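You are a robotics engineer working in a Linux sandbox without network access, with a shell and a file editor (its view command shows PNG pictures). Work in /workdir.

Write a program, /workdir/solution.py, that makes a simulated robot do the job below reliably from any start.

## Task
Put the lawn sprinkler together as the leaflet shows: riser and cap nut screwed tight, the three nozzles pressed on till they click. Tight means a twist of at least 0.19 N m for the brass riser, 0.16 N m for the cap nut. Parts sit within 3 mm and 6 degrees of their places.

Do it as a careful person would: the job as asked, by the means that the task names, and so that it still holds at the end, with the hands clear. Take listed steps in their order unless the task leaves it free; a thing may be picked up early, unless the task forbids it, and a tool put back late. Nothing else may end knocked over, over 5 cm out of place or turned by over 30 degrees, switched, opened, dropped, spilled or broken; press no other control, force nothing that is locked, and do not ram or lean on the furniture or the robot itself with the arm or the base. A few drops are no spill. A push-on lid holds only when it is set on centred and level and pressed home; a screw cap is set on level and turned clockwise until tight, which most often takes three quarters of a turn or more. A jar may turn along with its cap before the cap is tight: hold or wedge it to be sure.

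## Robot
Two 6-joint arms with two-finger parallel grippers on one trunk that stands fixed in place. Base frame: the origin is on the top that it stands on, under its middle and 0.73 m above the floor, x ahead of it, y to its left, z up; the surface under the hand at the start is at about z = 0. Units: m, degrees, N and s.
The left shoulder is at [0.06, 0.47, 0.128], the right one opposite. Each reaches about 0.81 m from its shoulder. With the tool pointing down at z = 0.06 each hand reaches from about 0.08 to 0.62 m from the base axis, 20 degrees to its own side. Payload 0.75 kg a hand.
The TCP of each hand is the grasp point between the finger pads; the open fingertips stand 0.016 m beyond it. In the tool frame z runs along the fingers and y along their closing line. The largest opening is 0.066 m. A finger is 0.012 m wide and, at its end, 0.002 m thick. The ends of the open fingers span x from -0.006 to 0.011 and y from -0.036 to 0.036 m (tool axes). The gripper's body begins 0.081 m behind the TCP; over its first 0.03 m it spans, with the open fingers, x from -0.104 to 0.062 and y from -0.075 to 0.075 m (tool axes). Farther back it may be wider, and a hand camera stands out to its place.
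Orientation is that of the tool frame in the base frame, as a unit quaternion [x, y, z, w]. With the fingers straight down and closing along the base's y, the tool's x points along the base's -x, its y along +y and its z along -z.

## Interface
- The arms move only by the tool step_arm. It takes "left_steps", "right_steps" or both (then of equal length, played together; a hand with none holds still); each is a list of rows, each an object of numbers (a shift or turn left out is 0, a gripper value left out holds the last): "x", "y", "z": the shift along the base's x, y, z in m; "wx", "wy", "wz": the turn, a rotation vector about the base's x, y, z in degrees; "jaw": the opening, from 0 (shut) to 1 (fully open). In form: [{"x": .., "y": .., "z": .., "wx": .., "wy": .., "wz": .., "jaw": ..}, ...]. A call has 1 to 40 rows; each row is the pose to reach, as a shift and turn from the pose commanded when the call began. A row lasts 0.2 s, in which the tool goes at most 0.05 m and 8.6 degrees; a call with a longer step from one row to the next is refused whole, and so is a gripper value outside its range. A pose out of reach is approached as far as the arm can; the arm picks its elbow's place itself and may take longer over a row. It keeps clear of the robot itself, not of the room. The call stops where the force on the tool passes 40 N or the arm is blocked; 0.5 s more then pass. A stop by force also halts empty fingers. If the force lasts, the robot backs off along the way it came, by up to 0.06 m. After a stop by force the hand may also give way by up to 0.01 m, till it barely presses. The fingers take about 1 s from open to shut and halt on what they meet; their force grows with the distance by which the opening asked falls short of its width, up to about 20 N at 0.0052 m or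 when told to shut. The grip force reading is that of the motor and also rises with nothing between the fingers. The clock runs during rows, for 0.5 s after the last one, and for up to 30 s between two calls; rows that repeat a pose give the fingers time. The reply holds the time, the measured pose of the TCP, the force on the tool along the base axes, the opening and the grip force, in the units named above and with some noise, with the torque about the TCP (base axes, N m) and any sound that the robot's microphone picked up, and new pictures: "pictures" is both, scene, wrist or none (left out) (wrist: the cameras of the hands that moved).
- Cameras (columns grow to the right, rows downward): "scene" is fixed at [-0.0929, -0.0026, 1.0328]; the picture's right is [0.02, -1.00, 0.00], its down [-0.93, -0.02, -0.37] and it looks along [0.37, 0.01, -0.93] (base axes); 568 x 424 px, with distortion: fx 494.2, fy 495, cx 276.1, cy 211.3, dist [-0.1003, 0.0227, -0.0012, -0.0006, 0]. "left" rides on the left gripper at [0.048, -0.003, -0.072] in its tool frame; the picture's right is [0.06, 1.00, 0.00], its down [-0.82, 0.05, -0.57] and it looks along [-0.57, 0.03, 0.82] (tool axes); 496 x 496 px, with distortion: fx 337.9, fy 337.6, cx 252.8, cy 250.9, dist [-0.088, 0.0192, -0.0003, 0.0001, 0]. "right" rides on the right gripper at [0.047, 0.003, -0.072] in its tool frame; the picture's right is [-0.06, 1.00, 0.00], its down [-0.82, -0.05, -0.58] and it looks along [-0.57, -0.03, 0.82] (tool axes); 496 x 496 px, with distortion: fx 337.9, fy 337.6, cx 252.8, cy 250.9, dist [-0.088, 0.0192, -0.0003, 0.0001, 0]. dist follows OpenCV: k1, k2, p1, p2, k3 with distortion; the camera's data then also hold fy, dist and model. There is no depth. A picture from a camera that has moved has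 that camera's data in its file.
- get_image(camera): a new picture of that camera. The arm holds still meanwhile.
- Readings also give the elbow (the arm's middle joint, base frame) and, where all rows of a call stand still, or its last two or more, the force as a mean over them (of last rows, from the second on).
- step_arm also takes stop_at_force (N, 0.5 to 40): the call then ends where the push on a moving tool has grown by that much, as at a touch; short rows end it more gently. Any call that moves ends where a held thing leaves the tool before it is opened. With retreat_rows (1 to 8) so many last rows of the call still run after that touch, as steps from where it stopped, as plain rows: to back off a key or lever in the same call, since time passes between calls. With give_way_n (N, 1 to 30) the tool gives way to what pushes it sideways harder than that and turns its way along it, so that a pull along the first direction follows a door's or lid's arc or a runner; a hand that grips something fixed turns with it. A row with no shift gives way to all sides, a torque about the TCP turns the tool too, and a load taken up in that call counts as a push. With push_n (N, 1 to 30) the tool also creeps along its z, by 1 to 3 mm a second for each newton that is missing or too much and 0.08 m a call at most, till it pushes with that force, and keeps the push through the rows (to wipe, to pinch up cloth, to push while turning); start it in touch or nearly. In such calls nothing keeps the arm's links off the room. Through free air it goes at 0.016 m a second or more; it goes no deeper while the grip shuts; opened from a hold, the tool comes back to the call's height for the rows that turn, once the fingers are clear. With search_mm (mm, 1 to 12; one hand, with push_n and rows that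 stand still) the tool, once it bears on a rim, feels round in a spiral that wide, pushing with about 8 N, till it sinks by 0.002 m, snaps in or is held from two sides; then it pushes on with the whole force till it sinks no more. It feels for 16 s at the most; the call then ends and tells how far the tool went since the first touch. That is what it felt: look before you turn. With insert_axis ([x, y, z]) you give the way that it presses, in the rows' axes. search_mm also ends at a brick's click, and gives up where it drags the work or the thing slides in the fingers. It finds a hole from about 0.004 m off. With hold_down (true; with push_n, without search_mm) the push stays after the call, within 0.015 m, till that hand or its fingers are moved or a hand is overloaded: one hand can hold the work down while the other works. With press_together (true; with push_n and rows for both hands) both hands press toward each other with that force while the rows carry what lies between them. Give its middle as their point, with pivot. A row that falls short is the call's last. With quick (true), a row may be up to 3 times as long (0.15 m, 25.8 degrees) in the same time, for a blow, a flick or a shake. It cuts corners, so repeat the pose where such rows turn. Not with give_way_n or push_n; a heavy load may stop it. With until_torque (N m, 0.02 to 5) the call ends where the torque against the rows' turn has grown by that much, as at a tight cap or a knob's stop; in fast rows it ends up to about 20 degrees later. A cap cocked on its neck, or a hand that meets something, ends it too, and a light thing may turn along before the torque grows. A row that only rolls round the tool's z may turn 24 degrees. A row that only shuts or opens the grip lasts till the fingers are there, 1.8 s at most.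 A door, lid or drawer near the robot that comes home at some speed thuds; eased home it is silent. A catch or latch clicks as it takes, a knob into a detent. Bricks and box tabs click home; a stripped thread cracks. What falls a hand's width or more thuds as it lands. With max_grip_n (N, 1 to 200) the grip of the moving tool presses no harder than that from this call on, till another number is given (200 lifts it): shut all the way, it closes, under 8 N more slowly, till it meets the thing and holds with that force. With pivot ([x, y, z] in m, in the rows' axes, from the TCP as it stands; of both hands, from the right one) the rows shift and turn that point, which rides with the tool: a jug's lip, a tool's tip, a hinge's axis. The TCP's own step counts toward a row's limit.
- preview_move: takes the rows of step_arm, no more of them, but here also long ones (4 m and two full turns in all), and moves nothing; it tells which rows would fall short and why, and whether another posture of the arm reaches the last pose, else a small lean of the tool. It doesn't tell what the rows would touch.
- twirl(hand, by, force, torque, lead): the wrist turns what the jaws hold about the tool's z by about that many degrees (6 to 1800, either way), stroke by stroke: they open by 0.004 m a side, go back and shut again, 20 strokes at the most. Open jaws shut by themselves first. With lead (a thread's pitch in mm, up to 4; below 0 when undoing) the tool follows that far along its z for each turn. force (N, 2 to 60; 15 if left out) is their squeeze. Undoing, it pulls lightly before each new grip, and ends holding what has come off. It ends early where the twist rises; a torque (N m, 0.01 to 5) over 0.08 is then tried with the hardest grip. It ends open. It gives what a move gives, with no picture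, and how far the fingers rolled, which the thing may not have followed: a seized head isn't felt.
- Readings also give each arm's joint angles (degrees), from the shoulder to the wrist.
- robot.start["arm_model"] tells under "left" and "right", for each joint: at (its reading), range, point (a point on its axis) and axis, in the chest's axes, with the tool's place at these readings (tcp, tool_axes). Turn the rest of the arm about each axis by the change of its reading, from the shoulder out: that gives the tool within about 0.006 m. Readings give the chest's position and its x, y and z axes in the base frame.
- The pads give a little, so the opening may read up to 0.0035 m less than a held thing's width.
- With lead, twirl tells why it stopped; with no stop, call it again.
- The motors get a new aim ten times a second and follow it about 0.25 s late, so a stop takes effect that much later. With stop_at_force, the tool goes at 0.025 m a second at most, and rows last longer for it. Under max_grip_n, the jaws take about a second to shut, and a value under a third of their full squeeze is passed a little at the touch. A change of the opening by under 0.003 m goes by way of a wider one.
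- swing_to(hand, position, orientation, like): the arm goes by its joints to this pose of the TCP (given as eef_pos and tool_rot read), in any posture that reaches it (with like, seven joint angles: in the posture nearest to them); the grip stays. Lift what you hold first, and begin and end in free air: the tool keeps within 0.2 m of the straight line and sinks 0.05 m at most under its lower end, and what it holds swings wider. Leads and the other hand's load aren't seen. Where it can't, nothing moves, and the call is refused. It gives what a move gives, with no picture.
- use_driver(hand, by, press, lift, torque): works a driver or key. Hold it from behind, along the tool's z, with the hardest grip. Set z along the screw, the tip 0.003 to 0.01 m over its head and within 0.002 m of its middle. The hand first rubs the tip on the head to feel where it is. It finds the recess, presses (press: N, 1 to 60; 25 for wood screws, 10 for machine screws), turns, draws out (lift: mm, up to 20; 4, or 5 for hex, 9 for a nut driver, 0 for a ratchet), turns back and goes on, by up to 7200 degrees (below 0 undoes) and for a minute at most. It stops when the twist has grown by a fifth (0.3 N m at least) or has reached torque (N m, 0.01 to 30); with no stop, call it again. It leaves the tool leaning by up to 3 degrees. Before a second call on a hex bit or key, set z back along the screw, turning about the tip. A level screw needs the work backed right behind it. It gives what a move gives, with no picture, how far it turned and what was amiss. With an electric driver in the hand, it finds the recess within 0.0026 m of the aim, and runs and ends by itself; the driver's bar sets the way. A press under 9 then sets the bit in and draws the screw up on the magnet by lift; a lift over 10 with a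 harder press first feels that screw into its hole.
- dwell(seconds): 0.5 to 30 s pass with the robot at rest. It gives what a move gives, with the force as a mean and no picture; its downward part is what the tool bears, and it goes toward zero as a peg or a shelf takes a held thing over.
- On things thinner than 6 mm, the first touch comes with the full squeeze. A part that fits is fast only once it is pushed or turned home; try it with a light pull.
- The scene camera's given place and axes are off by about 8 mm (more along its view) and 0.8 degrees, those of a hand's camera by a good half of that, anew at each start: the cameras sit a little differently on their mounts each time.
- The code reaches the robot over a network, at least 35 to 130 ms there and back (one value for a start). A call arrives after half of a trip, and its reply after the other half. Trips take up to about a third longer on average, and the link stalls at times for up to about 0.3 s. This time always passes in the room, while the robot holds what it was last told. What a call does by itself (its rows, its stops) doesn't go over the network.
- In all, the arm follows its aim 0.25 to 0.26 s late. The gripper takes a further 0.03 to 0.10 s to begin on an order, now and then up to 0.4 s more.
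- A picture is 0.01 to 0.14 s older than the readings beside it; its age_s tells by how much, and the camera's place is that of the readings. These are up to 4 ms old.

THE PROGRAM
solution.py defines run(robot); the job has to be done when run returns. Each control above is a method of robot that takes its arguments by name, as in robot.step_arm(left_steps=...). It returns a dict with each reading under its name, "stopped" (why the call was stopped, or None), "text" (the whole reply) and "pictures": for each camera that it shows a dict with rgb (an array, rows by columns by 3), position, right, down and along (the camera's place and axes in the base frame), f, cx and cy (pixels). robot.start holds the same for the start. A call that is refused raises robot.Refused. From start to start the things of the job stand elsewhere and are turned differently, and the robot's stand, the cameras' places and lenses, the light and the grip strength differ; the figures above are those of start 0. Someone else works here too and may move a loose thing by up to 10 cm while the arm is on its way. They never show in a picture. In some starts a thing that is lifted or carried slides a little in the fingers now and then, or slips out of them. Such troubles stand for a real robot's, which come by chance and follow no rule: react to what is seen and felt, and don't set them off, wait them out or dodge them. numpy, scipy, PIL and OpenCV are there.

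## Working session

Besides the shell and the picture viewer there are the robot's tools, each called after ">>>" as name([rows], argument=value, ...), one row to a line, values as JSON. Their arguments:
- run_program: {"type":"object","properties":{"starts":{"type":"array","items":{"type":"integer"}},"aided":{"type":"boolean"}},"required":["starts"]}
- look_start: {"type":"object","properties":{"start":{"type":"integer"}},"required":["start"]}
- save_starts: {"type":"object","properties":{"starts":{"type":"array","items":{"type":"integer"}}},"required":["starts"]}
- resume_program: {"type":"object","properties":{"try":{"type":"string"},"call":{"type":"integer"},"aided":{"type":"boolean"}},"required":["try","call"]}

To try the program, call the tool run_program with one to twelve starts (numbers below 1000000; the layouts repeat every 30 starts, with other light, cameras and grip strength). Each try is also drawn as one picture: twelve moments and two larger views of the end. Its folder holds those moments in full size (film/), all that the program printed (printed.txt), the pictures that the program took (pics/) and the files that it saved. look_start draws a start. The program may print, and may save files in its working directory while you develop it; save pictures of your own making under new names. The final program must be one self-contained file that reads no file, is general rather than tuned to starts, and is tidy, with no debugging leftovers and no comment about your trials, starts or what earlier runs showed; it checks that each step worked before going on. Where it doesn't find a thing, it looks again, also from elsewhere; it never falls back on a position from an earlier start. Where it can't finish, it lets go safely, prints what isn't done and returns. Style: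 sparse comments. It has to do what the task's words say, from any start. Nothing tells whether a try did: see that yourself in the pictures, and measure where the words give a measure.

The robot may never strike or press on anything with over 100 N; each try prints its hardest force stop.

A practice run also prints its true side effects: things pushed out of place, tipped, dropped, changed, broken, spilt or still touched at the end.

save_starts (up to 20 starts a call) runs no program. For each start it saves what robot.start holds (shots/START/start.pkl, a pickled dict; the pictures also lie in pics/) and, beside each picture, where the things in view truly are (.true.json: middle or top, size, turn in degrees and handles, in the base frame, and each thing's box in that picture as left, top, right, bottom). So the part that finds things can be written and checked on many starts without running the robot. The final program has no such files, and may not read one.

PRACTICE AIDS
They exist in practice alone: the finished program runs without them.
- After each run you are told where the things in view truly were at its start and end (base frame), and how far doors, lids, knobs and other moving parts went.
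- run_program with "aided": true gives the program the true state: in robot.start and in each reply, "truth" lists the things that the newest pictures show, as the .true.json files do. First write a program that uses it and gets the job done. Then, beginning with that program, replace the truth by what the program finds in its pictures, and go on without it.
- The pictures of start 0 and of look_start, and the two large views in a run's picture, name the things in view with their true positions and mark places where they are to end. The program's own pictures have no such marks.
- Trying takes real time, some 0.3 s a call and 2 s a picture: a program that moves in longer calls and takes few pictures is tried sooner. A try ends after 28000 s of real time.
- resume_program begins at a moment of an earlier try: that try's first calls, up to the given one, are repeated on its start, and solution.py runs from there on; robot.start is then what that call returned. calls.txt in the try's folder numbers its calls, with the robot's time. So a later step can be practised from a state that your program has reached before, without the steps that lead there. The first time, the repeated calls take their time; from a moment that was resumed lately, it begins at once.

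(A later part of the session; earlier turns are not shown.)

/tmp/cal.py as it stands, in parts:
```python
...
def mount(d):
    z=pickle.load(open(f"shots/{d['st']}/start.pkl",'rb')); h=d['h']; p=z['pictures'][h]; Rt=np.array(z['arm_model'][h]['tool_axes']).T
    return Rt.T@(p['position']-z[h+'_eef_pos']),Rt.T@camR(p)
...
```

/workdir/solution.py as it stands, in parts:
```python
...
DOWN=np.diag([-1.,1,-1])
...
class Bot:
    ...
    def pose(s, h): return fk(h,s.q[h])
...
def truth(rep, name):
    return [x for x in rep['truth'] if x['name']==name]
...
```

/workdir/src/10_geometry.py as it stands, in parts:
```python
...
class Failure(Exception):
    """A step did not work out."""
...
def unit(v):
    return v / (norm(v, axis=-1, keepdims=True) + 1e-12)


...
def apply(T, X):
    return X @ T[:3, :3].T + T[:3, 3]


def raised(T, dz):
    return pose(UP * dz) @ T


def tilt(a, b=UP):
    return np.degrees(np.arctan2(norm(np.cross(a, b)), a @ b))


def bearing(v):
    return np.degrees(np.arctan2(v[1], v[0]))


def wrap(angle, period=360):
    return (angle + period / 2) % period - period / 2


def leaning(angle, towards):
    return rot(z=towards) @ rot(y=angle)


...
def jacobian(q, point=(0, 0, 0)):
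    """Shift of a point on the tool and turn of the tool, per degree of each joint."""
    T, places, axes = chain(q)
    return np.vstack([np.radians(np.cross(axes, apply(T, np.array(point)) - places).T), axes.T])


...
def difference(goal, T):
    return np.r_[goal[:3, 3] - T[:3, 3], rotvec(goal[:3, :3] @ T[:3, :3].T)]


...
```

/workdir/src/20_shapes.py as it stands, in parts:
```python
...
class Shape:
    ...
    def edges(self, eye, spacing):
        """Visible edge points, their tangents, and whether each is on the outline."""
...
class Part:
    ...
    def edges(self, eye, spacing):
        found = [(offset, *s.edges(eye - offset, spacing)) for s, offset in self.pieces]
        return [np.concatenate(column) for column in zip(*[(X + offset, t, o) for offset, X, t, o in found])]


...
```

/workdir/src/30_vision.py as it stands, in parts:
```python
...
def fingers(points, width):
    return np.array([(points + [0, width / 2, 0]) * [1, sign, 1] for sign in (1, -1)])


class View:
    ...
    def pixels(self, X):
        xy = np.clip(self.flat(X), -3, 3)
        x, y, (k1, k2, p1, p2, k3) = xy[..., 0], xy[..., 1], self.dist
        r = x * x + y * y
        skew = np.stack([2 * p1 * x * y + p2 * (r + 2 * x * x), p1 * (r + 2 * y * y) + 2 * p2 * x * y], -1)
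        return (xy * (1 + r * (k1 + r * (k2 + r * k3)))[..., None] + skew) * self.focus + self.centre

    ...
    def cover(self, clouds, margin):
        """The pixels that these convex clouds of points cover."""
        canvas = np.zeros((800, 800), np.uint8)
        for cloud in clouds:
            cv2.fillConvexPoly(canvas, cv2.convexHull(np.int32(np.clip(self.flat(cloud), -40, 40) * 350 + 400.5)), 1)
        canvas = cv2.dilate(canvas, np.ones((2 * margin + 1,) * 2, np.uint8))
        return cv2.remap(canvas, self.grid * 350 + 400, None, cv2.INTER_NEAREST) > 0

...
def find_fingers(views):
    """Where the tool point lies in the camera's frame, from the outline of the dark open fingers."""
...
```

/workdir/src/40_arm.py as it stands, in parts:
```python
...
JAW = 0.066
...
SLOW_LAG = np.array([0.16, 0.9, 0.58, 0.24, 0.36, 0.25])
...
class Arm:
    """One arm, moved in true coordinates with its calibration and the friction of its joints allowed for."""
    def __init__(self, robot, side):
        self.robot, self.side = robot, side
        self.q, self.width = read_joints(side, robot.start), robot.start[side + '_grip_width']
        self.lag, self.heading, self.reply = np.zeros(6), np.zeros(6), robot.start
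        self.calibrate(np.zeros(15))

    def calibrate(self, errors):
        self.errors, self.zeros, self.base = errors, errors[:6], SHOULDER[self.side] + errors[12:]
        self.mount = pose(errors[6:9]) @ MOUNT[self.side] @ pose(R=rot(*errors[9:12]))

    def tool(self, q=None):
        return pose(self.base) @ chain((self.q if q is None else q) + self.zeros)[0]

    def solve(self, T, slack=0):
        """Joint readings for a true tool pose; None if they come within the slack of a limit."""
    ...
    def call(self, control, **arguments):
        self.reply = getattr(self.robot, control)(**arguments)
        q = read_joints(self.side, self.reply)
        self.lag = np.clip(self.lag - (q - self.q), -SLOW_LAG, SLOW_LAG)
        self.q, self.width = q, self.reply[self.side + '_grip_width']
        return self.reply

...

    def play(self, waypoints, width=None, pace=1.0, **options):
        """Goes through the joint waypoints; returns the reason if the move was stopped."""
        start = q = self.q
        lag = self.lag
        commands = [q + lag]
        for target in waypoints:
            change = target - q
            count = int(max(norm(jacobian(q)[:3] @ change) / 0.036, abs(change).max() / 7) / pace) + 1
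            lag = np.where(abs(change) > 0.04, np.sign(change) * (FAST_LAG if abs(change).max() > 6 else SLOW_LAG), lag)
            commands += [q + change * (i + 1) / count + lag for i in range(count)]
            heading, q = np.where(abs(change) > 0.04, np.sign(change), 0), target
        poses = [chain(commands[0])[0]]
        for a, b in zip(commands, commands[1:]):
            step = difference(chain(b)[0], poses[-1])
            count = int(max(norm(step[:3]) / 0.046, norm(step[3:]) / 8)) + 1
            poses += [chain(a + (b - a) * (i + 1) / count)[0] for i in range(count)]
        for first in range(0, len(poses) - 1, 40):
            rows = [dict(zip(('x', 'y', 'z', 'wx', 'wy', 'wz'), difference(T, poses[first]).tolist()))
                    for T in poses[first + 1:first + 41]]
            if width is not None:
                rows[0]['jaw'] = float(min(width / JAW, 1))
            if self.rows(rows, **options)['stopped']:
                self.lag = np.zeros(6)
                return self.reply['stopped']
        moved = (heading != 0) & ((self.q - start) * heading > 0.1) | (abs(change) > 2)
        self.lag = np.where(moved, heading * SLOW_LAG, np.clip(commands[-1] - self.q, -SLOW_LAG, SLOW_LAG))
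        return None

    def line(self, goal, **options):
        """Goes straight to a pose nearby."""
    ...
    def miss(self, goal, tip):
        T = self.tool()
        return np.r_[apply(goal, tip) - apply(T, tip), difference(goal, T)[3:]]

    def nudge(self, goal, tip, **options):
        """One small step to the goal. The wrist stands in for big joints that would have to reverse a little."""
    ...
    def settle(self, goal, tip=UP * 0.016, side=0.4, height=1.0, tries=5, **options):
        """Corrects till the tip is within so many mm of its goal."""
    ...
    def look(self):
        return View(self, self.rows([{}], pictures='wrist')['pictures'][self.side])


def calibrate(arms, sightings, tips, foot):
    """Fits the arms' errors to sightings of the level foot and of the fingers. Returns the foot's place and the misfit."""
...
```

View /workdir/view/a.png

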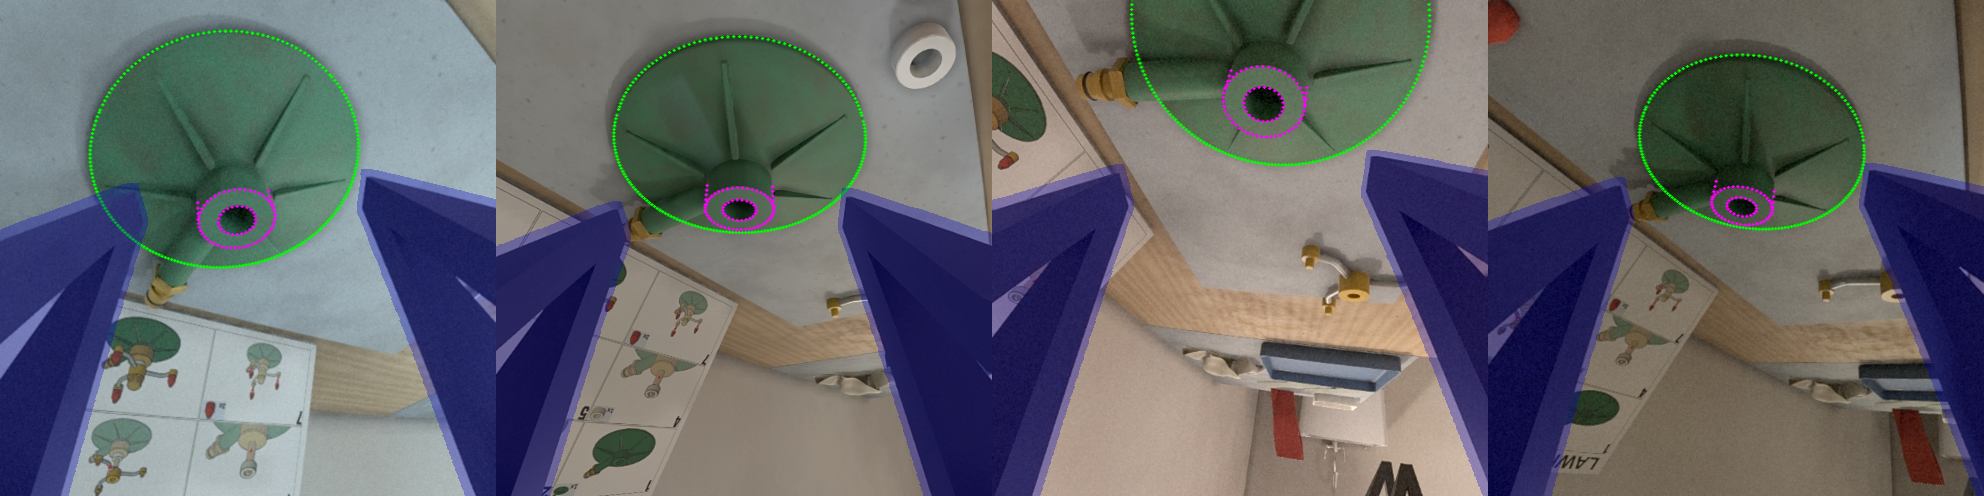

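```bash
cd /workdir; python3 - <<'E'
s=open('/workdir/src/40_arm.py').read()
s=s.replace("self.lag = np.clip(self.lag - (q - self.q), -SLOW_LAG, SLOW_LAG)\n        self.q, self.width","self.lag = self.lag - (q - self.q)\n        self.q, self.width")
s=s.replace("self.lag, self.heading, self.reply = np.zeros(6), np.zeros(6), robot.start","self.lag, self.reply = np.zeros(6), robot.start")
s=s.replace("def play(self, waypoints, width=None, pace=1.0, **options):","def play(self, waypoints, width=None, pace=1.0, touching=False, **options):")
s=s.replace("""        self.lag = np.where(moved, heading * SLOW_LAG, np.clip(commands[-1] - self.q, -SLOW_LAG, SLOW_LAG))
""","""        self.lag = commands[-1] - self.q
        if not touching:
            self.lag = np.where(moved, heading * SLOW_LAG, np.clip(self.lag, -SLOW_LAG, SLOW_LAG))
""")
s=s.replace("""        commands = [q + lag]
""","""        commands, lag = [q + lag], np.clip(lag, -SLOW_LAG, SLOW_LAG)
""")
open('/workdir/src/40_arm.py','w').write(s)
E
cat > src/50_bench.py <<'E'
# ---------------------------------------------------------------- the bench

TIP = 0.016
BACK_OFF = 0.04


class Thing:
    def __init__(self, part, T):
        self.part, self.pose = part, T

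    @property
    def middle(self):
        return apply(self.pose, UP * self.part.band.mean())

    def columns(self):
        """Upright cylinders (x, y, radius, top) that enclose it."""
        rings = np.array([[*offset[:2], z, r] for shape, offset in self.part.pieces for r, z in shape.profile if r > 0]
                         + [[*offset[:2] * f, 0.012, 0.016] for _, offset in self.part.pieces[1:] for f in (0.4, 0.7)])
        centres = apply(self.pose, rings[:, :3])
        return np.c_[centres[:, :2], rings[:, 3], centres[:, 2] + rings[:, 3] * norm(self.pose[:2, 2])]


def hand_points(width):
    """Points on the fingers, the gripper's body and the camera, in the tool frame."""
    finger = [[4.5 + side * (5.2 + back * (0.18 if side > 0 else 0.35)), thick * (2 + 0.42 * back), 16 - back]
              for back in (0, 6, 14, 24, 36, 50, 65, 80) for side in (-1, 0, 1) for thick in (0, 1)]
    body = [[x, y, -81] for x in np.linspace(-104, 62, 7) for y in np.linspace(-75, 75, 6)]
    body += [[x, y, -68] for x in (35, 62) for y in (-20, 20)]
    body += [[x, y, z] for x in (-55, 55) for y in (-45, 45) for z in (-140, -200)]
    return np.vstack([*fingers(np.array(finger) * MM, width), np.array(body) * MM])


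class Bench:
    """What stands where: the board with the foot at its middle, what is round the board, and the parts."""

    def __init__(self):
        self.centre = np.array([0.36, 0.0, BOARD])
        self.loose, self.fitted = [], []
        self.known = False

    def ground(self, X, margin=0.0):
        return BOARD * (abs(X[..., :2] - self.centre[:2]) < np.array([0.14, 0.35]) + margin).all(-1)

    def furniture(self, X, margin=0.0):
        """Height of the leaflet behind the board, the basket and tins to its right, and the camera's stand."""
        x, y = X[..., 0] - self.centre[0], X[..., 1] - self.centre[1]
        behind = [t.middle[1] - self.centre[1] for t in self.loose if t.middle[0] - self.centre[0] > 0.15]
        right = max([-0.28] + [v + 0.035 - margin / 2 for v in behind if v < -0.2])
        left = min([0.28] + [v - 0.035 + margin / 2 for v in behind if v > 0.2])
        leaflet = np.clip((x - 0.15 + margin) / 0.36, 0, 0.28) * (y > right - margin) * (y < left + margin)
        basket = (abs(x + 0.04) < 0.12 + margin) * (y < -0.405 + margin) * np.where(y < -0.44, 0.155, 0.115)
        tins = 0.135 * (x > 0.24 - margin) * (y < -0.35 + margin)
        stand = 1.0 * (np.hypot(X[..., 0] - 0.03, X[..., 1]) < 0.045 + margin)
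        return np.max([leaflet, basket, tins, stand], 0)

    def obstacles(self, ignore=()):
        return np.vstack([[0, 0, 0, 0]] + [t.columns() for t in self.loose + self.fitted if t not in ignore])

    def clearance(self, X, columns, margin):
        """The least height of these points over whatever is below them or within the margin beside them."""
        low, high = X[:, :2].min(0) - margin, X[:, :2].max(0) + margin
        columns = columns[((columns[:, :2] + columns[:, 2:3] > low) & (columns[:, :2] - columns[:, 2:3] < high)).all(1)]
        over = np.hypot(X[:, :1] - columns[:, 0], X[:, 1:2] - columns[:, 1]) < columns[:, 2] + margin
        tops = np.maximum((over * columns[:, 3]).max(1, initial=0), self.furniture(X, margin))
        return (X[:, 2] - np.maximum(np.where(tops > 0, tops + margin / 2, 0), self.ground(X, margin))).min()

    def cost(self, arm, poses, points, columns):
        """How awkward it is for the hand to pass through these poses; infinite if it cannot."""
        joints = [arm.solve(T, 2) for T in poses]
        if any(q is None for q in joints) or np.ptp(joints, axis=0).max() > 45:
            return np.inf
        X = np.vstack([apply(T, points) for T in poses])
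        if self.clearance(X, columns, 0.003) < 0.0008:
            return np.inf
        tight = sum(self.clearance(X, columns, margin) < 0.0008 for margin in (0.007, 0.014))
        q = np.array(joints)
        return 2 * tight + (max(0, 45 - q[:, 2].min()) / 16) ** 2 + (q[0, 3] / 45) ** 2 + (q[0, 5] / 120) ** 2

    def route(self, arm, goal, points, floor):
        """Joint waypoints to the goal that keep these points clear of everything, and over the floor between."""
        def lifted(q, height):
            T = arm.tool(q)
            inward = unit((arm.base - T[:3, 3]) * [1, 1, 0])
            for pull in np.arange(0, 0.2, 0.01):
                higher = arm.solve(pose(inward * pull) @ raised(T, max(0, height - apply(T, points)[:, 2].min())))
                if higher is not None:
                    higher[5] = q[5] + wrap(higher[5] - q[5])
                    return higher
            return q

        def room(a, b):
            count = int(max(norm(jacobian(a)[:3] @ (b - a)) / 0.012, abs(b - a).max() / 6)) + 2
            return min(self.clearance(apply(arm.tool(q), points), columns, 0.01) for q in np.linspace(a, b, count))

        columns, options = self.obstacles(), []
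        near = norm(arm.tool(goal)[:3, 3] - arm.tool()[:3, 3]) < 0.03 and abs(goal - arm.q).max() < 25
        for height in [0.0] * int(near) + [floor + extra for extra in (0, 0.02, 0.045, 0.075, 0.11, 0.15)]:
            way = [arm.q, lifted(arm.q, height), lifted(goal, height), goal]
            middle = lifted((way[1] + way[2]) / 2, height)
            way = [*way[:2], middle, *way[2:]]
            ends = min(room(*way[:2]) - min(room(arm.q, arm.q), 0), room(*way[3:]) - min(room(goal, goal), 0)) + 0.012
            options.append((min(room(*way[1:3]), room(*way[2:4]), ends), way))
            if options[-1][0] >= 0.011:
                break
        way = max(options, key=lambda option: option[0])[1]
        return [b for a, b in zip(way, way[1:]) if abs(b - a).max() > 0.01] or [goal]


def grip_frame(part, lean, centred=False):
    """The tool's pose in the part's frame. With lean above 0 the fingers point away from the hand's camera."""
    (low, high), cosine, sine = part.band, np.cos(np.radians(lean)), abs(np.sin(np.radians(lean)))
    depth = max((high - low) / 2 * max(abs(cosine), 0.8), 0.0055)
    level = min(low + depth * cosine + 0.0052 * sine, high - 0.0025) if cosine > 0 else (low + high) / 2
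    return pose(UP * level, rot(y=-lean) @ DOWN) @ pose([0 if centred else -0.0035, 0, depth - TIP])


def backed(T, distance=BACK_OFF):
    return T @ pose(UP * -distance)


def spun(T, angle):
    return T @ pose(R=rot(z=angle))


def opening(part):
    return min(part.width + 0.016, JAW)


E
cat > src/60_hands.py <<'E'
# ---------------------------------------------------------------- handling

SPINS = range(-180, 180, 15)
SIGHT_LINE = unit(np.array([-0.33, 0, 0.94]))


class Hands:
    """Moves the two arms about the bench, one at a time, and picks parts up and puts them down."""

    def __init__(self, robot):
        self.arms = [Arm(robot, side) for side in SHOULDER]
        self.bench = Bench()
        self.out = list(self.arms)
        self.load = self.hold = None

    def travel(self, arm, goal, width=None):
        for other in self.arms:
            if other is not arm:
                self.park(other)
        q = arm.solve(goal, -4)
        if q is None:
            raise Failure('a pose is out of reach')
        self.follow(arm, q, width)
        self.out = [arm]

    def follow(self, arm, q, width):
        points = hand_points(max(arm.width, width or 0))
        if self.load:
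            points = np.vstack([points, apply(self.hold, self.load.part.points[::3])])
        if arm.play(self.bench.route(arm, q, points, 0.06 if self.load else 0.11), width):
            raise Failure('the arm met something: ' + arm.reply['stopped'])

    def park(self, arm):
        if arm in self.out:
            self.follow(arm, arm.solve(pose(SHOULDER[arm.side] + [0.17, 0, 0.14], DOWN)), JAW)
            self.out.remove(arm)

    def viewpoint(self, arm, point, distance, spin=0, least_lean=0):
        """A clear tool pose from which the camera sees the point ahead of the fingertips, or None."""
        heading, columns = bearing(point - arm.base), self.bench.obstacles()
        for lean in range(least_lean, 50, 5):
            R = leaning(-lean, heading) @ rot(z=spin) @ DOWN
            T = pose(point - R @ (arm.mount[:3, 3] + SIGHT_LINE * distance), R)
            if arm.solve(T, 4) is not None and self.bench.clearance(apply(T, hand_points(JAW)), columns, 0.015) > 0.015:
                return T
        return None

    def look_at(self, arm, point, distance, spin=0, least_lean=0):
        T = self.viewpoint(arm, point, distance, spin, least_lean)
        if T is None:
            return None
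        self.travel(arm, T, JAW)
        return arm.look()

    def best_pick(self, arm, thing, grip):
        """Cost and spin of the easiest way to take the thing with this grip."""
        points, columns = hand_points(opening(thing.part)), self.bench.obstacles([thing])
        options = [(np.inf, 0)]
        for spin in SPINS:
            T = spun(thing.pose, spin) @ grip
            if tilt(-T[:3, 2]) < 62 and abs(T[2, 1]) < 0.4:
                cost = self.bench.cost(arm, [T, backed(T, 0.02), backed(T)], points, columns)
                options.append((cost + 6 * abs(T[2, 1]), spin))
        return min(options)

    def best_put(self, arm, part, place, grip, rise, ignore=()):
        """Cost and spin of the easiest way to bring a part straight down to this pose."""
        points, columns = hand_points(opening(part)), self.bench.obstacles(ignore)
        poses = [spun(place, spin) @ grip for spin in SPINS]
        return min((self.bench.cost(arm, [T, raised(T, rise)], points, columns), spin) for T, spin in zip(poses, SPINS))

    def inspect(self, arm, view):
        """Measures how the load sits in the fingers."""
        part = self.load.part
        if abs(arm.width - part.width + 0.0015) > 0.0035:
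            raise Failure(f'the {part.name} is not in the fingers')
        T, share = fit([view], part, view.tool @ self.hold, (2, 0.6, 2, 1, 4, 0.5), fine=(10, 6, 4, 2.5, 2),
                       axes=view.tool[:3, :3], held=True)
        self.note('held', view, part, T, share, view.tool @ self.hold)
        self.hold = inv(view.tool) @ T

    def take(self, arm, thing, grip, spin):
        part = thing.part
        self.travel(arm, backed(spun(thing.pose, spin) @ grip), opening(part))
        for _ in range(2):
            before = thing.middle
            self.measure(thing, arm.look())
            goal = spun(thing.pose, spin) @ grip
            if norm(thing.middle - before) < 0.008:
                break
            self.travel(arm, backed(goal))
        arm.settle(backed(goal, 0.03), side=1.5, height=3)
        arm.settle(backed(goal, 0.012), side=0.8, height=2)
        if arm.settle(goal, side=0.5, height=0.7):
            raise Failure('the hand met something')
        self.log('at grasp', arm.miss(goal, UP * TIP) * [1e3, 1e3, 1e3, 1, 1, 1])
        self.hold = inv(arm.tool()) @ thing.pose
        self.hold[1, 3] -= apply(self.hold, UP * part.band.mean())[1]
        arm.grip(0)
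        self.log('gripped', arm.width, arm.reply[arm.side + '_grip_force'])
        self.load = thing
        self.bench.loose.remove(thing)
        arm.line(backed(goal, 0.03), pace=0.4)
        self.inspect(arm, arm.look())

    def release(self, arm, rise=0.03):
        thing, self.load = self.load, None
        thing.pose = arm.tool() @ self.hold
        arm.grip(opening(thing.part))
        arm.line(backed(arm.tool(), rise))
        return thing

    def lower(self, arm, place, step=0.005):
        """Lowers the load to the pose, or till it bears on something. Returns how far above the pose it stops."""
        tip = self.hold[:3, 3]
        goal = place @ inv(self.hold)
        above = -arm.miss(goal, tip)[2]
        for _ in range(int(above / step * 2) + 3):
            if above < 0.6 * MM:
                break
            asked = min(step, above)
            arm.nudge(raised(goal, above - asked), tip, touching=True)
            before, above = above, -arm.miss(goal, tip)[2]
            self.log('  lower', arm.miss(goal, tip) * [1e3, 1e3, 1e3, 1, 1, 1], arm.reply[arm.side + '_ft_force'], arm.lag)
            if before - above < 0.35 * asked - 0.3 * MM:
                break
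        return above


E
cat > dev/hooks.py <<'E'


# ================= dev only =================
import pickle, sys, os, time
np.set_printoptions(precision=2, suppress=True, linewidth=200)
LOG = []; OUT = open('out.txt', 'w'); NOTES = []


class Rec:
    def __init__(s, robot):
        s.r = robot; s.start = robot.start; s.Refused = robot.Refused; LOG.append(('start', None, robot.start)); s.truth = {}
        s.keep(robot.start)
    def keep(s, rep):
        for name in {t['name'] for t in rep.get('truth') or []}:
            s.truth[name] = [t for t in rep['truth'] if t['name'] == name]
    def __getattr__(s, name):
        def f(**kw):
            rep = getattr(s.r, name)(**kw); LOG.append((name, kw, rep)); s.keep(rep)
            t = rep.get('text', '')
            extra = [l for l in t.split('\n') if l and not l.startswith(('time_s', 'left_', 'right_', 'chest', 'left joints', 'right joints', 'truth', 'taken'))]
            if extra and 'pictures' not in kw: log('   text:', ' | '.join(extra)[:600])
            return rep
        return f


def log(*a):
    print(f'[{len(LOG) - 1}]', *[round(x, 4) if isinstance(x, float) else x for x in a], file=OUT, flush=True)


def _note(self, tag, view, part, T, share, guess=None):
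    d = difference(T, guess) * [1e3, 1e3, 1e3, 1, 1, 1] if guess is not None else ''
    log(tag, part.name, 'share %.2f' % share, 'pos', T[:3, 3] * 1e3, 'tilt %.1f' % tilt(T[:3, 2]), 'moved', d)
    sc = 3; im = np.clip((view.rgb[:, :, ::-1] / 255.) ** 0.7 * 255, 0, 255).astype(np.uint8)
    im = cv2.resize(im, None, fx=sc, fy=sc, interpolation=cv2.INTER_CUBIC)
    eye = apply(inv(T), view.eye); X, t, o = part.edges(eye, norm(eye) / 338 * 4); uv = view.pixels(apply(T, X))
    for q, k in zip(uv, o): cv2.circle(im, tuple(np.round(((q + .5) * sc - .5) * 16).astype(int)), 22, (0, 255, 0) if k else (255, 0, 255), -1, cv2.LINE_AA, 4)
    uv = np.clip(uv, 0, 495); c = (uv.min(0) + uv.max(0)) / 2; r = np.ptp(uv, axis=0).max() / 2 + 22
    im = cv2.resize(cv2.getRectSubPix(im, (int(r * 2 * sc),) * 2, tuple(c * sc)), (260, 260), interpolation=cv2.INTER_AREA)
    cv2.putText(im, f'{len(LOG) - 1} {tag} {share:.2f}', (3, 13), 0, 0.45, (0, 255, 255), 1); NOTES.append(im)


Hands.note = _note
Hands.log = staticmethod(log)
PARTS = {p.name: p for p in (FOOT, SCREEN, RISER, BUSH, ROTOR, NUT, NOZZLE)}
TRUE = {FOOT: 'sprinkler foot', SCREEN: 'grit screen', RISER: 'brass riser', BUSH: 'bearing bush', ROTOR: 'three-arm rotor', NUT: 'cap nut', NOZZLE: 'arm nozzle'}


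def checkpoint(job, tag):
    st = dict(arms=[(a.errors, a.lag) for a in job.arms], out=[a.side for a in job.out], centre=job.bench.centre,
              loose=[(t.part.name, t.pose) for t in job.bench.loose], fitted=[(t.part.name, t.pose) for t in job.bench.fitted],
              load=job.load and (job.load.part.name, job.load.pose), hold=job.hold, extra=getattr(job, 'extra', None))
    pickle.dump(st, open(f'state_{tag}.pkl', 'wb')); log('CHECKPOINT', tag)


def restore(job, path):
    st = pickle.load(open(path, 'rb'))
    for a, (e, l) in zip(job.arms, st['arms']): a.calibrate(e); a.lag = l
    job.out = [a for a in job.arms if a.side in st['out']]; job.bench.centre = st['centre']
    job.bench.loose = [Thing(PARTS[n], T) for n, T in st['loose']]; job.bench.fitted = [Thing(PARTS[n], T) for n, T in st['fitted']]
    job.load = st['load'] and Thing(PARTS[st['load'][0]], st['load'][1]); job.hold = st['hold']; job.extra = st['extra']


def _finish():
    pickle.dump(LOG, open('log.pkl', 'wb'))
    ims = list(NOTES)
    if ims:
        while len(ims) % 7: ims.append(ims[0] * 0)
        cv2.imwrite('notes.png', np.vstack([np.hstack(ims[i:i + 7]) for i in range(0, len(ims), 7)]))


_inner_run = run


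def run(robot):
    import threading, signal, traceback
    def late(*a): raise KeyboardInterrupt('watchdog')
    try:
        signal.signal(signal.SIGALRM, late); signal.alarm(int(LIMIT))
    except Exception as e:
        print('no alarm', e)
    def kill():
        threading.Event().wait(LIMIT + 45); sys.stdout.flush(); os._exit(3)
    threading.Thread(target=kill, daemon=True).start()
    t0 = time.time()
    try:
        _inner_run(Rec(robot))
    except BaseException:
        log(traceback.format_exc()); print(traceback.format_exc()[-700:])
    finally:
        print('calls', len(LOG), 'real %.0f' % (time.time() - t0), 'cpu %.0f' % time.process_time()); _finish()
E
cat > dev/exp5.py <<'E'
class Job(Hands):
    def measure(self, thing, view):
        T, share = fit([view], thing.part, thing.pose, (6, 6, 1, .5, .5, 10), fine=(22, 14, 8, 5, 3, 2))
        self.note('loose', view, thing.part, T, share, thing.pose); thing.pose = T

    def foot(self, view):
        f = self.bench.fitted[0]
        if self.load: view.hidden = view.hidden | view.cover([apply(view.tool @ self.hold, self.load.part.points)], 6)
        T, share = fit([view], FOOT, f.pose, (3, 3, 1, .15, .15, 1), (12,), (6, 3, 2, 2))
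        self.note('foot', view, FOOT, T, share, f.pose)
        return T

    def setup(self, robot):
        f = np.array(robot.truth['grey work board'][0]['centre']); f[2] = BOARD
        self.bench.centre = f; self.bench.fitted = [Thing(FOOT, pose(f))]
        S, tips = [], {}; self.survey = []
        for arm in sorted(self.arms, key=lambda a: -norm(a.base - f)):
            V = []
            for spin, lean, d in ((0, 30, .27), (-85, 0, .25), (0, 0, .25), (85, 0, .25)):
                v = self.look_at(arm, f + UP * .015, d, spin, lean)
                if v is None: log('no view', spin); continue
                T, s = fit([v], FOOT, pose(f), (30, 30, 30, 6, 6, 1), (60, 40, 20, 10), (8, 5, 3, 2, 2)); self.note('cal', v, FOOT, T, s, pose(f))
                S.append((arm, v.q, inv(v.camera) @ T)); V.append(v)
            tips[arm] = find_fingers(V)
            f2, mis = calibrate(self.arms, S, tips, f); log('cal', f2 * 1e3, mis, arm.errors * np.r_[[1] * 6, [1e3] * 3, 1, 1, 1, [1e3] * 3])
            for x, y in ((0.45, .12), (0.42, .36), (0.2, .3), (0.18, .1)):
                self.look_at(arm, np.array([x, y * np.sign(arm.base[1]), 0]), 0.36)
        self.shift = f2 - f
        self.bench.centre = f2; self.bench.fitted = [Thing(FOOT, pose(f2))]
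        seen = {}
        for n, kw, rep in LOG:
            for t in rep.get('truth') or []: seen[t['name'], tuple(np.round(np.array(t['centre'][:2]) * 70))] = t
        for part in (SCREEN, RISER, BUSH, ROTOR, NUT, NOZZLE):
            for (n, _), t in seen.items():
                if n == TRUE[part]:
                    p = np.r_[t['centre'][:2], t['foot_top_z'][0]] + self.shift
                    if part is ROTOR:
                        p += rot(z=t['yaw'] - 44) @ [-.003, -.0155, 0]
                    if not any(o.part is part and norm(o.pose[:3, 3] - p) < .01 for o in self.bench.loose):
                        self.bench.loose.append(Thing(part, pose(p, rot(z=t['yaw'] - 44 + 26.4)))); log(n, t)

    def bring(self, part, place, entry, leans=(0, 10, 20, 30)):
        thing = [t for t in self.bench.loose if t.part is part][0]; best = []
        for arm in self.arms:
            for lean in leans:
                grip = grip_frame(part, lean, len(leans) == 1)
                c2, s2 = self.best_put(arm, part, place, grip, entry - place[2, 3] + .02, self.bench.fitted)
                if c2 < np.inf:
                    c1, s1 = self.best_pick(arm, thing, grip); best.append((c1 + c2 + lean / 10, arm.side, lean, s1, s2, arm, grip))
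        best.sort(key=lambda b: b[0]); log(part.name, [b[:5] for b in best[:4]])
        cost, _, lean, s1, s2, arm, grip = best[0]
        if cost == np.inf: raise Failure('no plan')
        self.take(arm, thing, grip, s1)
        place = spun(place, s2 - s1)
        self.travel(arm, raised(place, entry - place[2, 3] + .02) @ inv(self.hold))
        arm.settle(raised(place, entry - place[2, 3] + .018) @ inv(self.hold), side=1.5, height=2)
        v = arm.look(); self.inspect(arm, v); F = self.foot(v)
        place[:3, 3] += F[:3, 3] - self.bench.fitted[0].pose[:3, 3]
        tip = self.hold[:3, 3]
        arm.settle(raised(place, entry - place[2, 3] + .008) @ inv(self.hold), tip, side=.8, height=2)
        goal = raised(place, entry - place[2, 3] + .003) @ inv(self.hold)
        arm.settle(goal, tip, side=.3, height=1); log('at entry', arm.miss(goal, tip) * [1e3, 1e3, 1e3, 1, 1, 1])
        v = arm.look(); self.inspect(arm, v); self.foot(v)
        return arm, place


def run(robot):
    job = Job(robot); job.setup(robot); checkpoint(job, 'setup')
    F = job.bench.fitted[0].pose
    arm, place = job.bring(SCREEN, raised(F, .0435 - .0174), BOARD + .0435)
    log('left', job.lower(arm, place))
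    job.bench.fitted.append(job.release(arm)); arm.look(); log(robot.truth['grit screen'], robot.truth['sprinkler foot'])
    checkpoint(job, 'screen')
    arm, place = job.bring(RISER, raised(F, .03), BOARD + .0435 + .009, (0,))
    log('left', job.lower(arm, place, .004)); v = arm.look(); job.inspect(arm, v); log(robot.truth['brass riser'], robot.truth['sprinkler foot'])
    job.extra = (arm.side, place); checkpoint(job, 'riser_on')
    for k in range(2):
        r = arm.call('twirl', hand=arm.side, by=720, torque=0.25, lead=2.0, force=20); log(r['text']); arm.look(); log(robot.truth['brass riser'], robot.truth['sprinkler foot'])


LIMIT = 700
E
cat > dev/mock.py <<'E'
import sys, pickle, json, os, numpy as np
os.makedirs('/tmp/mock',exist_ok=True); os.chdir('/tmp/mock')
src=open('/workdir/solution.py').read()
class Mock:
    class Refused(Exception): pass
    def __init__(s,n,g):
        s.g=g; s.start=pickle.load(open(f'/workdir/shots/{n}/start.pkl','rb')); s.start['truth']=sum([json.load(open(f'/workdir/shots/{n}/pics/000_{c}.true.json'))['things'] for c in('scene','left','right')],[])
        s.cur=dict(s.start); s.n=0; s.t=0; s.q={h:g['read_joints'](h,s.start) for h in('left','right')}; s.c={h:g['chain'](q)[0] for h,q in s.q.items()}
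    def step_arm(s,**kw):
        from scipy.spatial.transform import Rotation as Rot
        g=s.g; s.n+=1; s.cur=dict(s.cur,stopped=None,text='')
        for h in('left','right'):
            rows=kw.get(h+'_steps')
            if not rows: continue
            assert len(rows)<=40; s.t+=.5+.2*len(rows); T0=s.c[h]; q=s.q[h]
            for r in rows:
                T=g['pose'](T0[:3,3]+[r.get(k,0) for k in 'xyz'],g['rot'](*[r.get(k,0) for k in('wx','wy','wz')])@T0[:3,:3])
                d=g['difference'](T,s.c[h]); assert np.linalg.norm(d[:3])<.05 and np.linalg.norm(d[3:])<(24 if np.linalg.norm(d[:3])<1e-6 else 8.6),d; s.c[h]=T
                c=g['joints_for'](T); q=np.clip(q,c-g['SLOW_LAG'],c+g['SLOW_LAG'])
                if 'jaw' in r: s.cur[h+'_grip_width']=r['jaw']*.066 if r['jaw']>0 else s.cur[h+'_grip_width']-.017
            s.q[h]=q; T=g['chain'](q)[0]; s.cur[h+'_eef_pos']=list(T[:3,3]+g['SHOULDER'][h]); s.cur[h+'_tool_rot']=list(Rot.from_matrix(T[:3,:3]).as_quat())
            s.cur[h+'_joint angles']=list(np.insert(q*([-1,1,1,-1,1,-1] if h=='left' else 1),2,0))
        return s.cur
    def __getattr__(s,k): return lambda **kw: s.cur
for n in sys.argv[1:]:
    g={}; exec(compile(src,'/workdir/solution.py','exec'),g)
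    real=g['fit']
    g['fit']=lambda views,part,guess,*a,**k:(real(views,part,guess,*a,**k),(guess,.9))[1]
    g['find_fingers']=lambda V:np.linalg.inv(V[0].arm.mount)[:3,3]
    m=Mock(int(n),g); g['run'](m); print('MOCK',n,m.n,'calls',m.t,'s')
E
cat > dev/build.sh <<'E'
#!/bin/bash
cd /workdir; cat src/[1-6]*.py "$@" dev/hooks.py > solution.py; python3 -m py_compile solution.py
E
chmod +x dev/build.sh; dev/build.sh dev/exp5.py; timeout 200 python3 dev/mock.py 7; cut -c1-220 /tmp/mock/out.txt | tail -60
```

```text
calls 84 real 1 cpu 2
MOCK 7 81 calls 100.50000000000011 s
[5] cal foot share 0.90 pos [365. -70.  12.] tilt 0.0 moved [0. 0. 0. 0. 0. 0.]
[7] cal foot share 0.90 pos [365. -70.  12.] tilt 0.0 moved [0. 0. 0. 0. 0. 0.]
[9] cal foot share 0.90 pos [365. -70.  12.] tilt 0.0 moved [0. 0. 0. 0. 0. 0.]
[9] cal [365. -70.  12.] 0.0 [0. 0. 0. 0. 0. 0. 0. 0. 0. 0. 0. 0. 0. 0. 0.]
[20] cal foot share 0.90 pos [365. -70.  12.] tilt 0.0 moved [0. 0. 0. 0. 0. 0.]
[22] cal foot share 0.90 pos [365. -70.  12.] tilt 0.0 moved [0. 0. 0. 0. 0. 0.]
[24] cal foot share 0.90 pos [365. -70.  12.] tilt 0.0 moved [0. 0. 0. 0. 0. 0.]
[26] cal foot share 0.90 pos [365. -70.  12.] tilt 0.0 moved [0. 0. 0. 0. 0. 0.]
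[26] cal [365. -70.  12.] 0.0 [0. 0. 0. 0. 0. 0. 0. 0. 0. 0. 0. 0. 0. 0. 0.]
[34] grit screen {'name': 'grit screen', 'centre': [0.209, -0.272, 0.014], 'size': [0.029, 0.028, 0.027], 'yaw': 144.0, 'tilt': 0, 'foot_top_z': [0.0, 0.027]}
[34] brass riser {'name': 'brass riser', 'centre': [0.35, -0.336, 0.052], 'size': [0.051, 0.051, 0.079], 'yaw': -170.0, 'tilt': 0, 'foot_top_z': [0.012, 0.091], 'box': [203, 29, 265, 96]}
[34] bearing bush {'name': 'bearing bush', 'centre': [0.246, -0.08, 0.018], 'size': [0.028, 0.027, 0.012], 'yaw': -175.0, 'tilt': 0, 'foot_top_z': [0.012, 0.024]}
[34] three-arm rotor {'name': 'three-arm rotor', 'centre': [0.342, 0.236, 0.024], 'size': [0.154, 0.151, 0.025], 'yaw': 4.0, 'tilt': 0, 'foot_top_z': [0.012, 0.037]}
[34] cap nut {'name': 'cap nut', 'centre': [0.283, -0.185, 0.023], 'size': [0.03, 0.03, 0.022], 'yaw': 23.0, 'tilt': 0, 'foot_top_z': [0.012, 0.035]}
[34] arm nozzle {'name': 'arm nozzle', 'centre': [0.42, -0.292, 0.024], 'size': [0.018, 0.018, 0.024], 'yaw': -79.0, 'tilt': 0, 'foot_top_z': [0.012, 0.036], 'box': [276, 126, 295, 149]}
[34] arm nozzle {'name': 'arm nozzle', 'centre': [0.24, -0.121, 0.024], 'size': [0.018, 0.018, 0.024], 'yaw': -57.0, 'tilt': 0, 'foot_top_z': [0.012, 0.036]}
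[34] arm nozzle {'name': 'arm nozzle', 'centre': [0.353, -0.443, 0.012], 'size': [0.018, 0.018, 0.024], 'yaw': -39.0, 'tilt': 0, 'foot_top_z': [0.0, 0.024], 'box': [112, 59, 136, 82]}
[34] CHECKPOINT setup
[34] grit screen [(np.float64(0.003856511650501325), 'right', 0, -75, 60), (np.float64(1.0067032361900927), 'right', 10, -75, 60), (np.float64(2.8286693371225375), 'right', 20, -30, 60), (np.float64(4.793175903440129), '
[36] loose grit screen share 0.90 pos [ 209. -272.    0.] tilt 0.0 moved [0. 0. 0. 0. 0. 0.]
[39] at grasp [ 0.17  0.23 -0.09  0.    0.    0.  ]
[41] gripped 0.0279 0.0
[43] held grit screen share 0.90 pos [ 209.18 -271.78   29.91] tilt 0.0 moved [0. 0. 0. 0. 0. 0.]
[46] held grit screen share 0.90 pos [365.03 -70.04  73.5 ] tilt 0.2 moved [0. 0. 0. 0. 0. 0.]
[46] foot foot share 0.90 pos [365. -70.  12.] tilt 0.0 moved [0. 0. 0. 0. 0. 0.]
[48] at entry [-0.01  0.05 -0.    0.11  0.15 -0.02]
[49] held grit screen share 0.90 pos [365.01 -70.05  58.5 ] tilt 0.2 moved [0. 0. 0. 0. 0. 0.]
[49] foot foot share 0.90 pos [365. -70.  12.] tilt 0.0 moved [0. 0. 0. 0. 0. 0.]
[50]   lower [ -0.01   0.05 -15.41   0.11   0.15  -0.02] [-0.8, 0.8, -0.3] [-0.16  0.9   0.58 -0.24 -0.36 -0.25]
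[51]   lower [ -0.01   0.05 -10.41   0.11   0.15  -0.02] [-0.8, 0.8, -0.3] [-0.16  0.9   0.58 -0.24 -0.36 -0.25]
[52]   lower [-0.01  0.05 -5.42  0.11  0.14 -0.02] [-0.8, 0.8, -0.3] [-0.16  0.9   0.58 -0.24 -0.36 -0.25]
[53]   lower [-0.01  0.04 -0.42  0.11  0.14 -0.03] [-0.8, 0.8, -0.3] [-0.16  0.9   0.58 -0.24 -0.36 -0.25]
[53] left 0.0004
[56] [{'name': 'grit screen', 'centre': [0.209, -0.272, 0.014], 'size': [0.029, 0.028, 0.027], 'yaw': 144.0, 'tilt': 0, 'foot_top_z': [0.0, 0.027], 'box': [333, 200, 342, 215]}, {'name': 'grit screen', 'centre': [0.209, 
[56] CHECKPOINT screen
[56] brass riser [(np.float64(0.004126679069647083), 'right', 0, -150, 60)]
[58] loose brass riser share 0.90 pos [ 350. -336.   12.] tilt 0.0 moved [0. 0. 0. 0. 0. 0.]
[61] at grasp [ 0.21  0.1  -0.06  0.    0.   -0.  ]
[63] gripped 0.049 0.0
[65] held brass riser share 0.90 pos [ 350.21 -335.91   41.94] tilt 0.0 moved [0. 0. 0. 0. 0. 0.]
[68] held brass riser share 0.90 pos [365.   -70.01  82.5 ] tilt 0.2 moved [0. 0. 0. 0. 0. 0.]
[68] foot foot share 0.90 pos [365. -70.  12.] tilt 0.0 moved [0. 0. 0. 0. 0. 0.]
[70] at entry [ 0.01  0.03 -0.   -0.11 -0.14  0.22]
[71] held brass riser share 0.90 pos [364.99 -70.03  67.5 ] tilt 0.2 moved [0. 0. 0. 0. 0. 0.]
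[71] foot foot share 0.90 pos [365. -70.  12.] tilt 0.0 moved [0. 0. 0. 0. 0. 0.]
[72]   lower [  0.     0.02 -21.51  -0.11  -0.14   0.22] [-0.8, 0.8, -0.3] [ 0.16  0.9   0.58  0.24 -0.36 -0.25]
[73]   lower [  0.     0.02 -17.51  -0.11  -0.14   0.22] [-0.8, 0.8, -0.3] [ 0.16  0.9   0.58  0.24 -0.36 -0.25]
[74]   lower [ -0.     0.02 -13.51  -0.11  -0.14   0.23] [-0.8, 0.8, -0.3] [ 0.16  0.9   0.58  0.24 -0.36 -0.25]
[75]   lower [-0.    0.03 -9.52 -0.11 -0.14  0.23] [-0.8, 0.8, -0.3] [ 0.16  0.9   0.58  0.24 -0.36 -0.25]
[76]   lower [-0.    0.03 -5.52 -0.11 -0.14  0.23] [-0.8, 0.8, -0.3] [ 0.16  0.9   0.58  0.24 -0.36 -0.25]
[77]   lower [-0.01  0.03 -1.52 -0.11 -0.14  0.23] [-0.8, 0.8, -0.3] [ 0.16  0.9   0.58  0.24 -0.36 -0.25]
[78]   lower [-0.01  0.02 -0.02 -0.2  -0.07  0.23] [-0.8, 0.8, -0.3] [ 0.16  0.9   0.58  0.24 -0.36 -0.25]
[78] left 0.0
[79] held brass riser share 0.90 pos [365.01 -70.02  42.02] tilt 0.2 moved [0. 0. 0. 0. 0. 0.]
[79] [{'name': 'brass riser', 'centre': [0.35, -0.336, 0.052], 'size': [0.051, 0.051, 0.079], 'yaw': -170.0, 'tilt': 0, 'foot_top_z': [0.012, 0.091], 'box': [271, 161, 293, 198]}, {'name': 'brass riser', 'centre': [0.35,
[79] CHECKPOINT riser_on
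[80] 
[81] [{'name': 'brass riser', 'centre': [0.35, -0.336, 0.052], 'size': [0.051, 0.051, 0.079], 'yaw': -170.0, 'tilt': 0, 'foot_top_z': [0.012, 0.091], 'box': [271, 161, 293, 198]}, {'name': 'brass riser', 'centre': [0.35,
[82] 
[83] [{'name': 'brass riser', 'centre': [0.35, -0.336, 0.052], 'size': [0.051, 0.051, 0.079], 'yaw': -170.0, 'tilt': 0, 'foot_top_z': [0.012, 0.091], 'box': [271, 161, 293, 198]}, {'name': 'brass riser', 'centre': [0.35,
```

>>> run_program(starts=[7,16], aided=true)

```text
start 7: the program ran to its end; ended at 211 s after 95 calls; force stops 0; side effects: sprinkler riser is still touched; picture: runs/009_start7/film.png
truly, at the start (base frame, m): grit screen middle [0.209, -0.272, 0.014], turned 144.0 degrees; bearing bush middle [0.246, -0.08, 0.018], turned -175.0 degrees; three-arm rotor middle [0.342, 0.236, 0.024], turned 4.0 degrees; brass riser middle [0.35, -0.336, 0.052], turned -170.0 degrees; cap nut middle [0.283, -0.185, 0.023], turned 23.0 degrees; arm nozzle middle [0.42, -0.292, 0.024], turned -79.0 degrees; arm nozzle middle [0.24, -0.121, 0.024], turned -57.0 degrees; arm nozzle middle [0.353, -0.443, 0.012], turned -39.0 degrees; sprinkler foot middle [0.384, -0.07, 0.034], turned -90.0 degrees; grey work board middle [0.365, -0.07, 0.006], turned -90.0 degrees; leaflet middle [0.629, -0.053, 0.133], turned -90.0 degrees; washing basket middle [0.325, -0.63, 0.043], turned -90.0 degrees; blue t-shirt middle [0.333, -0.653, 0.048], its own corners (two of the hem, then the upper outer ends) [[0.427, -0.644, 0.008], [0.323, -0.672, 0.006], [0.414, -0.524, 0.016], [0.402, -0.712, 0.005]], the middle of its top edge [0.223, -0.62, 0.009], 12% lying open; grease tin middle [0.67, -0.49, 0.031], turned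 -90.0 degrees
truly, at the end (base frame, m): grit screen middle [0.365, -0.071, 0.052], turned 153.0 degrees; bearing bush middle [0.246, -0.08, 0.018], turned -175.0 degrees; three-arm rotor middle [0.342, 0.236, 0.024], turned 4.0 degrees; brass riser middle [0.365, -0.07, 0.087], turned -40.0 degrees; cap nut middle [0.283, -0.185, 0.023], turned 24.0 degrees; arm nozzle middle [0.42, -0.292, 0.024], turned -79.0 degrees; arm nozzle middle [0.24, -0.121, 0.024], turned -57.0 degrees; arm nozzle middle [0.353, -0.443, 0.012], turned -39.0 degrees; sprinkler foot middle [0.384, -0.07, 0.034], turned -90.0 degrees; grey work board middle [0.365, -0.07, 0.006], turned -90.0 degrees; leaflet middle [0.629, -0.053, 0.133], turned -90.0 degrees
calls 96 real 134 cpu 3

start 16: the program ran to its end; ended at 79 s after 50 calls; force stops 0; side effects: none; picture: runs/009_start16/film.png
truly, at the start (base frame, m): grit screen middle [0.305, -0.239, 0.026], turned 127.0 degrees; bearing bush middle [0.35, -0.449, 0.006], turned -6.0 degrees; three-arm rotor middle [0.365, 0.188, 0.024], turned 152.0 degrees; brass riser middle [0.534, -0.352, 0.04], turned -152.0 degrees; cap nut middle [0.384, -0.21, 0.023], turned 162.0 degrees; arm nozzle middle [0.408, -0.409, 0.024], turned 0.0 degrees; arm nozzle middle [0.445, -0.335, 0.024], turned 110.0 degrees; arm nozzle middle [0.252, -0.167, 0.024], turned -62.0 degrees; sprinkler foot middle [0.384, -0.07, 0.034], turned -90.0 degrees; grey work board middle [0.365, -0.07, 0.006], turned -90.0 degrees; leaflet middle [0.619, -0.07, 0.133], turned -91.0 degrees; blue t-shirt middle [0.333, -0.653, 0.048], its own corners (two of the hem, then the upper outer ends) [[0.427, -0.644, 0.008], [0.323, -0.672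, 0.006], [0.414, -0.524, 0.016], [0.402, -0.712, 0.005]], the middle of its top edge [0.223, -0.62, 0.009], 12% lying open; washing basket middle [0.325, -0.63, 0.043], turned -90.0 degrees; grease tin middle [0.67, -0.49, 0.031], turned -90.0 degrees; hand cleaner tin middle [0.66, -0.61, 0.05], turned -90.0 degrees
truly, at the end (base frame, m): grit screen middle [0.314, -0.338, 0.026], turned 121.0 degrees; bearing bush middle [0.35, -0.449, 0.006], turned -6.0 degrees; three-arm rotor middle [0.365, 0.188, 0.024], turned 152.0 degrees; brass riser middle [0.534, -0.352, 0.04], turned -152.0 degrees; cap nut middle [0.384, -0.21, 0.023], turned 162.0 degrees; arm nozzle middle [0.408, -0.409, 0.024], turned 0.0 degrees; arm nozzle middle [0.445, -0.335, 0.024], turned 110.0 degrees; arm nozzle middle [0.252, -0.167, 0.024], turned -62.0 degrees; sprinkler foot middle [0.384, -0.07, 0.034], turned -90.0 degrees; grey work board middle [0.365, -0.07, 0.006], turned -90.0 degrees; leaflet middle [0.619, -0.07, 0.133], turned -91.0 degrees; washing basket middle [0.325, -0.63, 0.043], turned -90.0 degrees; blue t-shirt middle [0.333, -0.653, 0.048], its own corners (two of the hem, then the upper outer ends) [[0.427, -0.644, 0.008], [0.323, -0.672, 0.006], [0.414, -0.524, 0.016], [0.402, -0.712, 0.005]], the middle of its top edge [0.223, -0.62, 0.009], 12% lying open; grease tin middle [0.67, -0.49, 0.031], turned -90.0 degrees
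raceback (most recent call last):
  File "solution.py", line 958, in run
    _inner_run(Rec(robot))
    ~~~~~~~~~~^^^^^^^^^^^^
  File "solution.py", line 861, in run
    arm, place = job.bring(SCREEN, raised(F, .0435 - .0174), BOARD + .0435)
                 ~~~~~~~~~^^^^^^^^^^^^^^^^^^^^^^^^^^^^^^^^^^^^^^^^^^^^^^^^^
  File "solution.py", line 844, in bring
    self.take(arm, thing, grip, s1)
    ~~~~~~~~~^^^^^^^^^^^^^^^^^^^^^^
  File "solution.py", line 766, in take
    self.inspect(arm, arm.look())
    ~~~~~~~~~~~~^^^^^^^^^^^^^^^^^
  File "solution.py", line 738, in inspect
    raise Failure(f'the {part.name} is not in the fingers')
<run_path>.Failure: the grit screen is not in the fingers

calls 51 real 42 cpu 2
```

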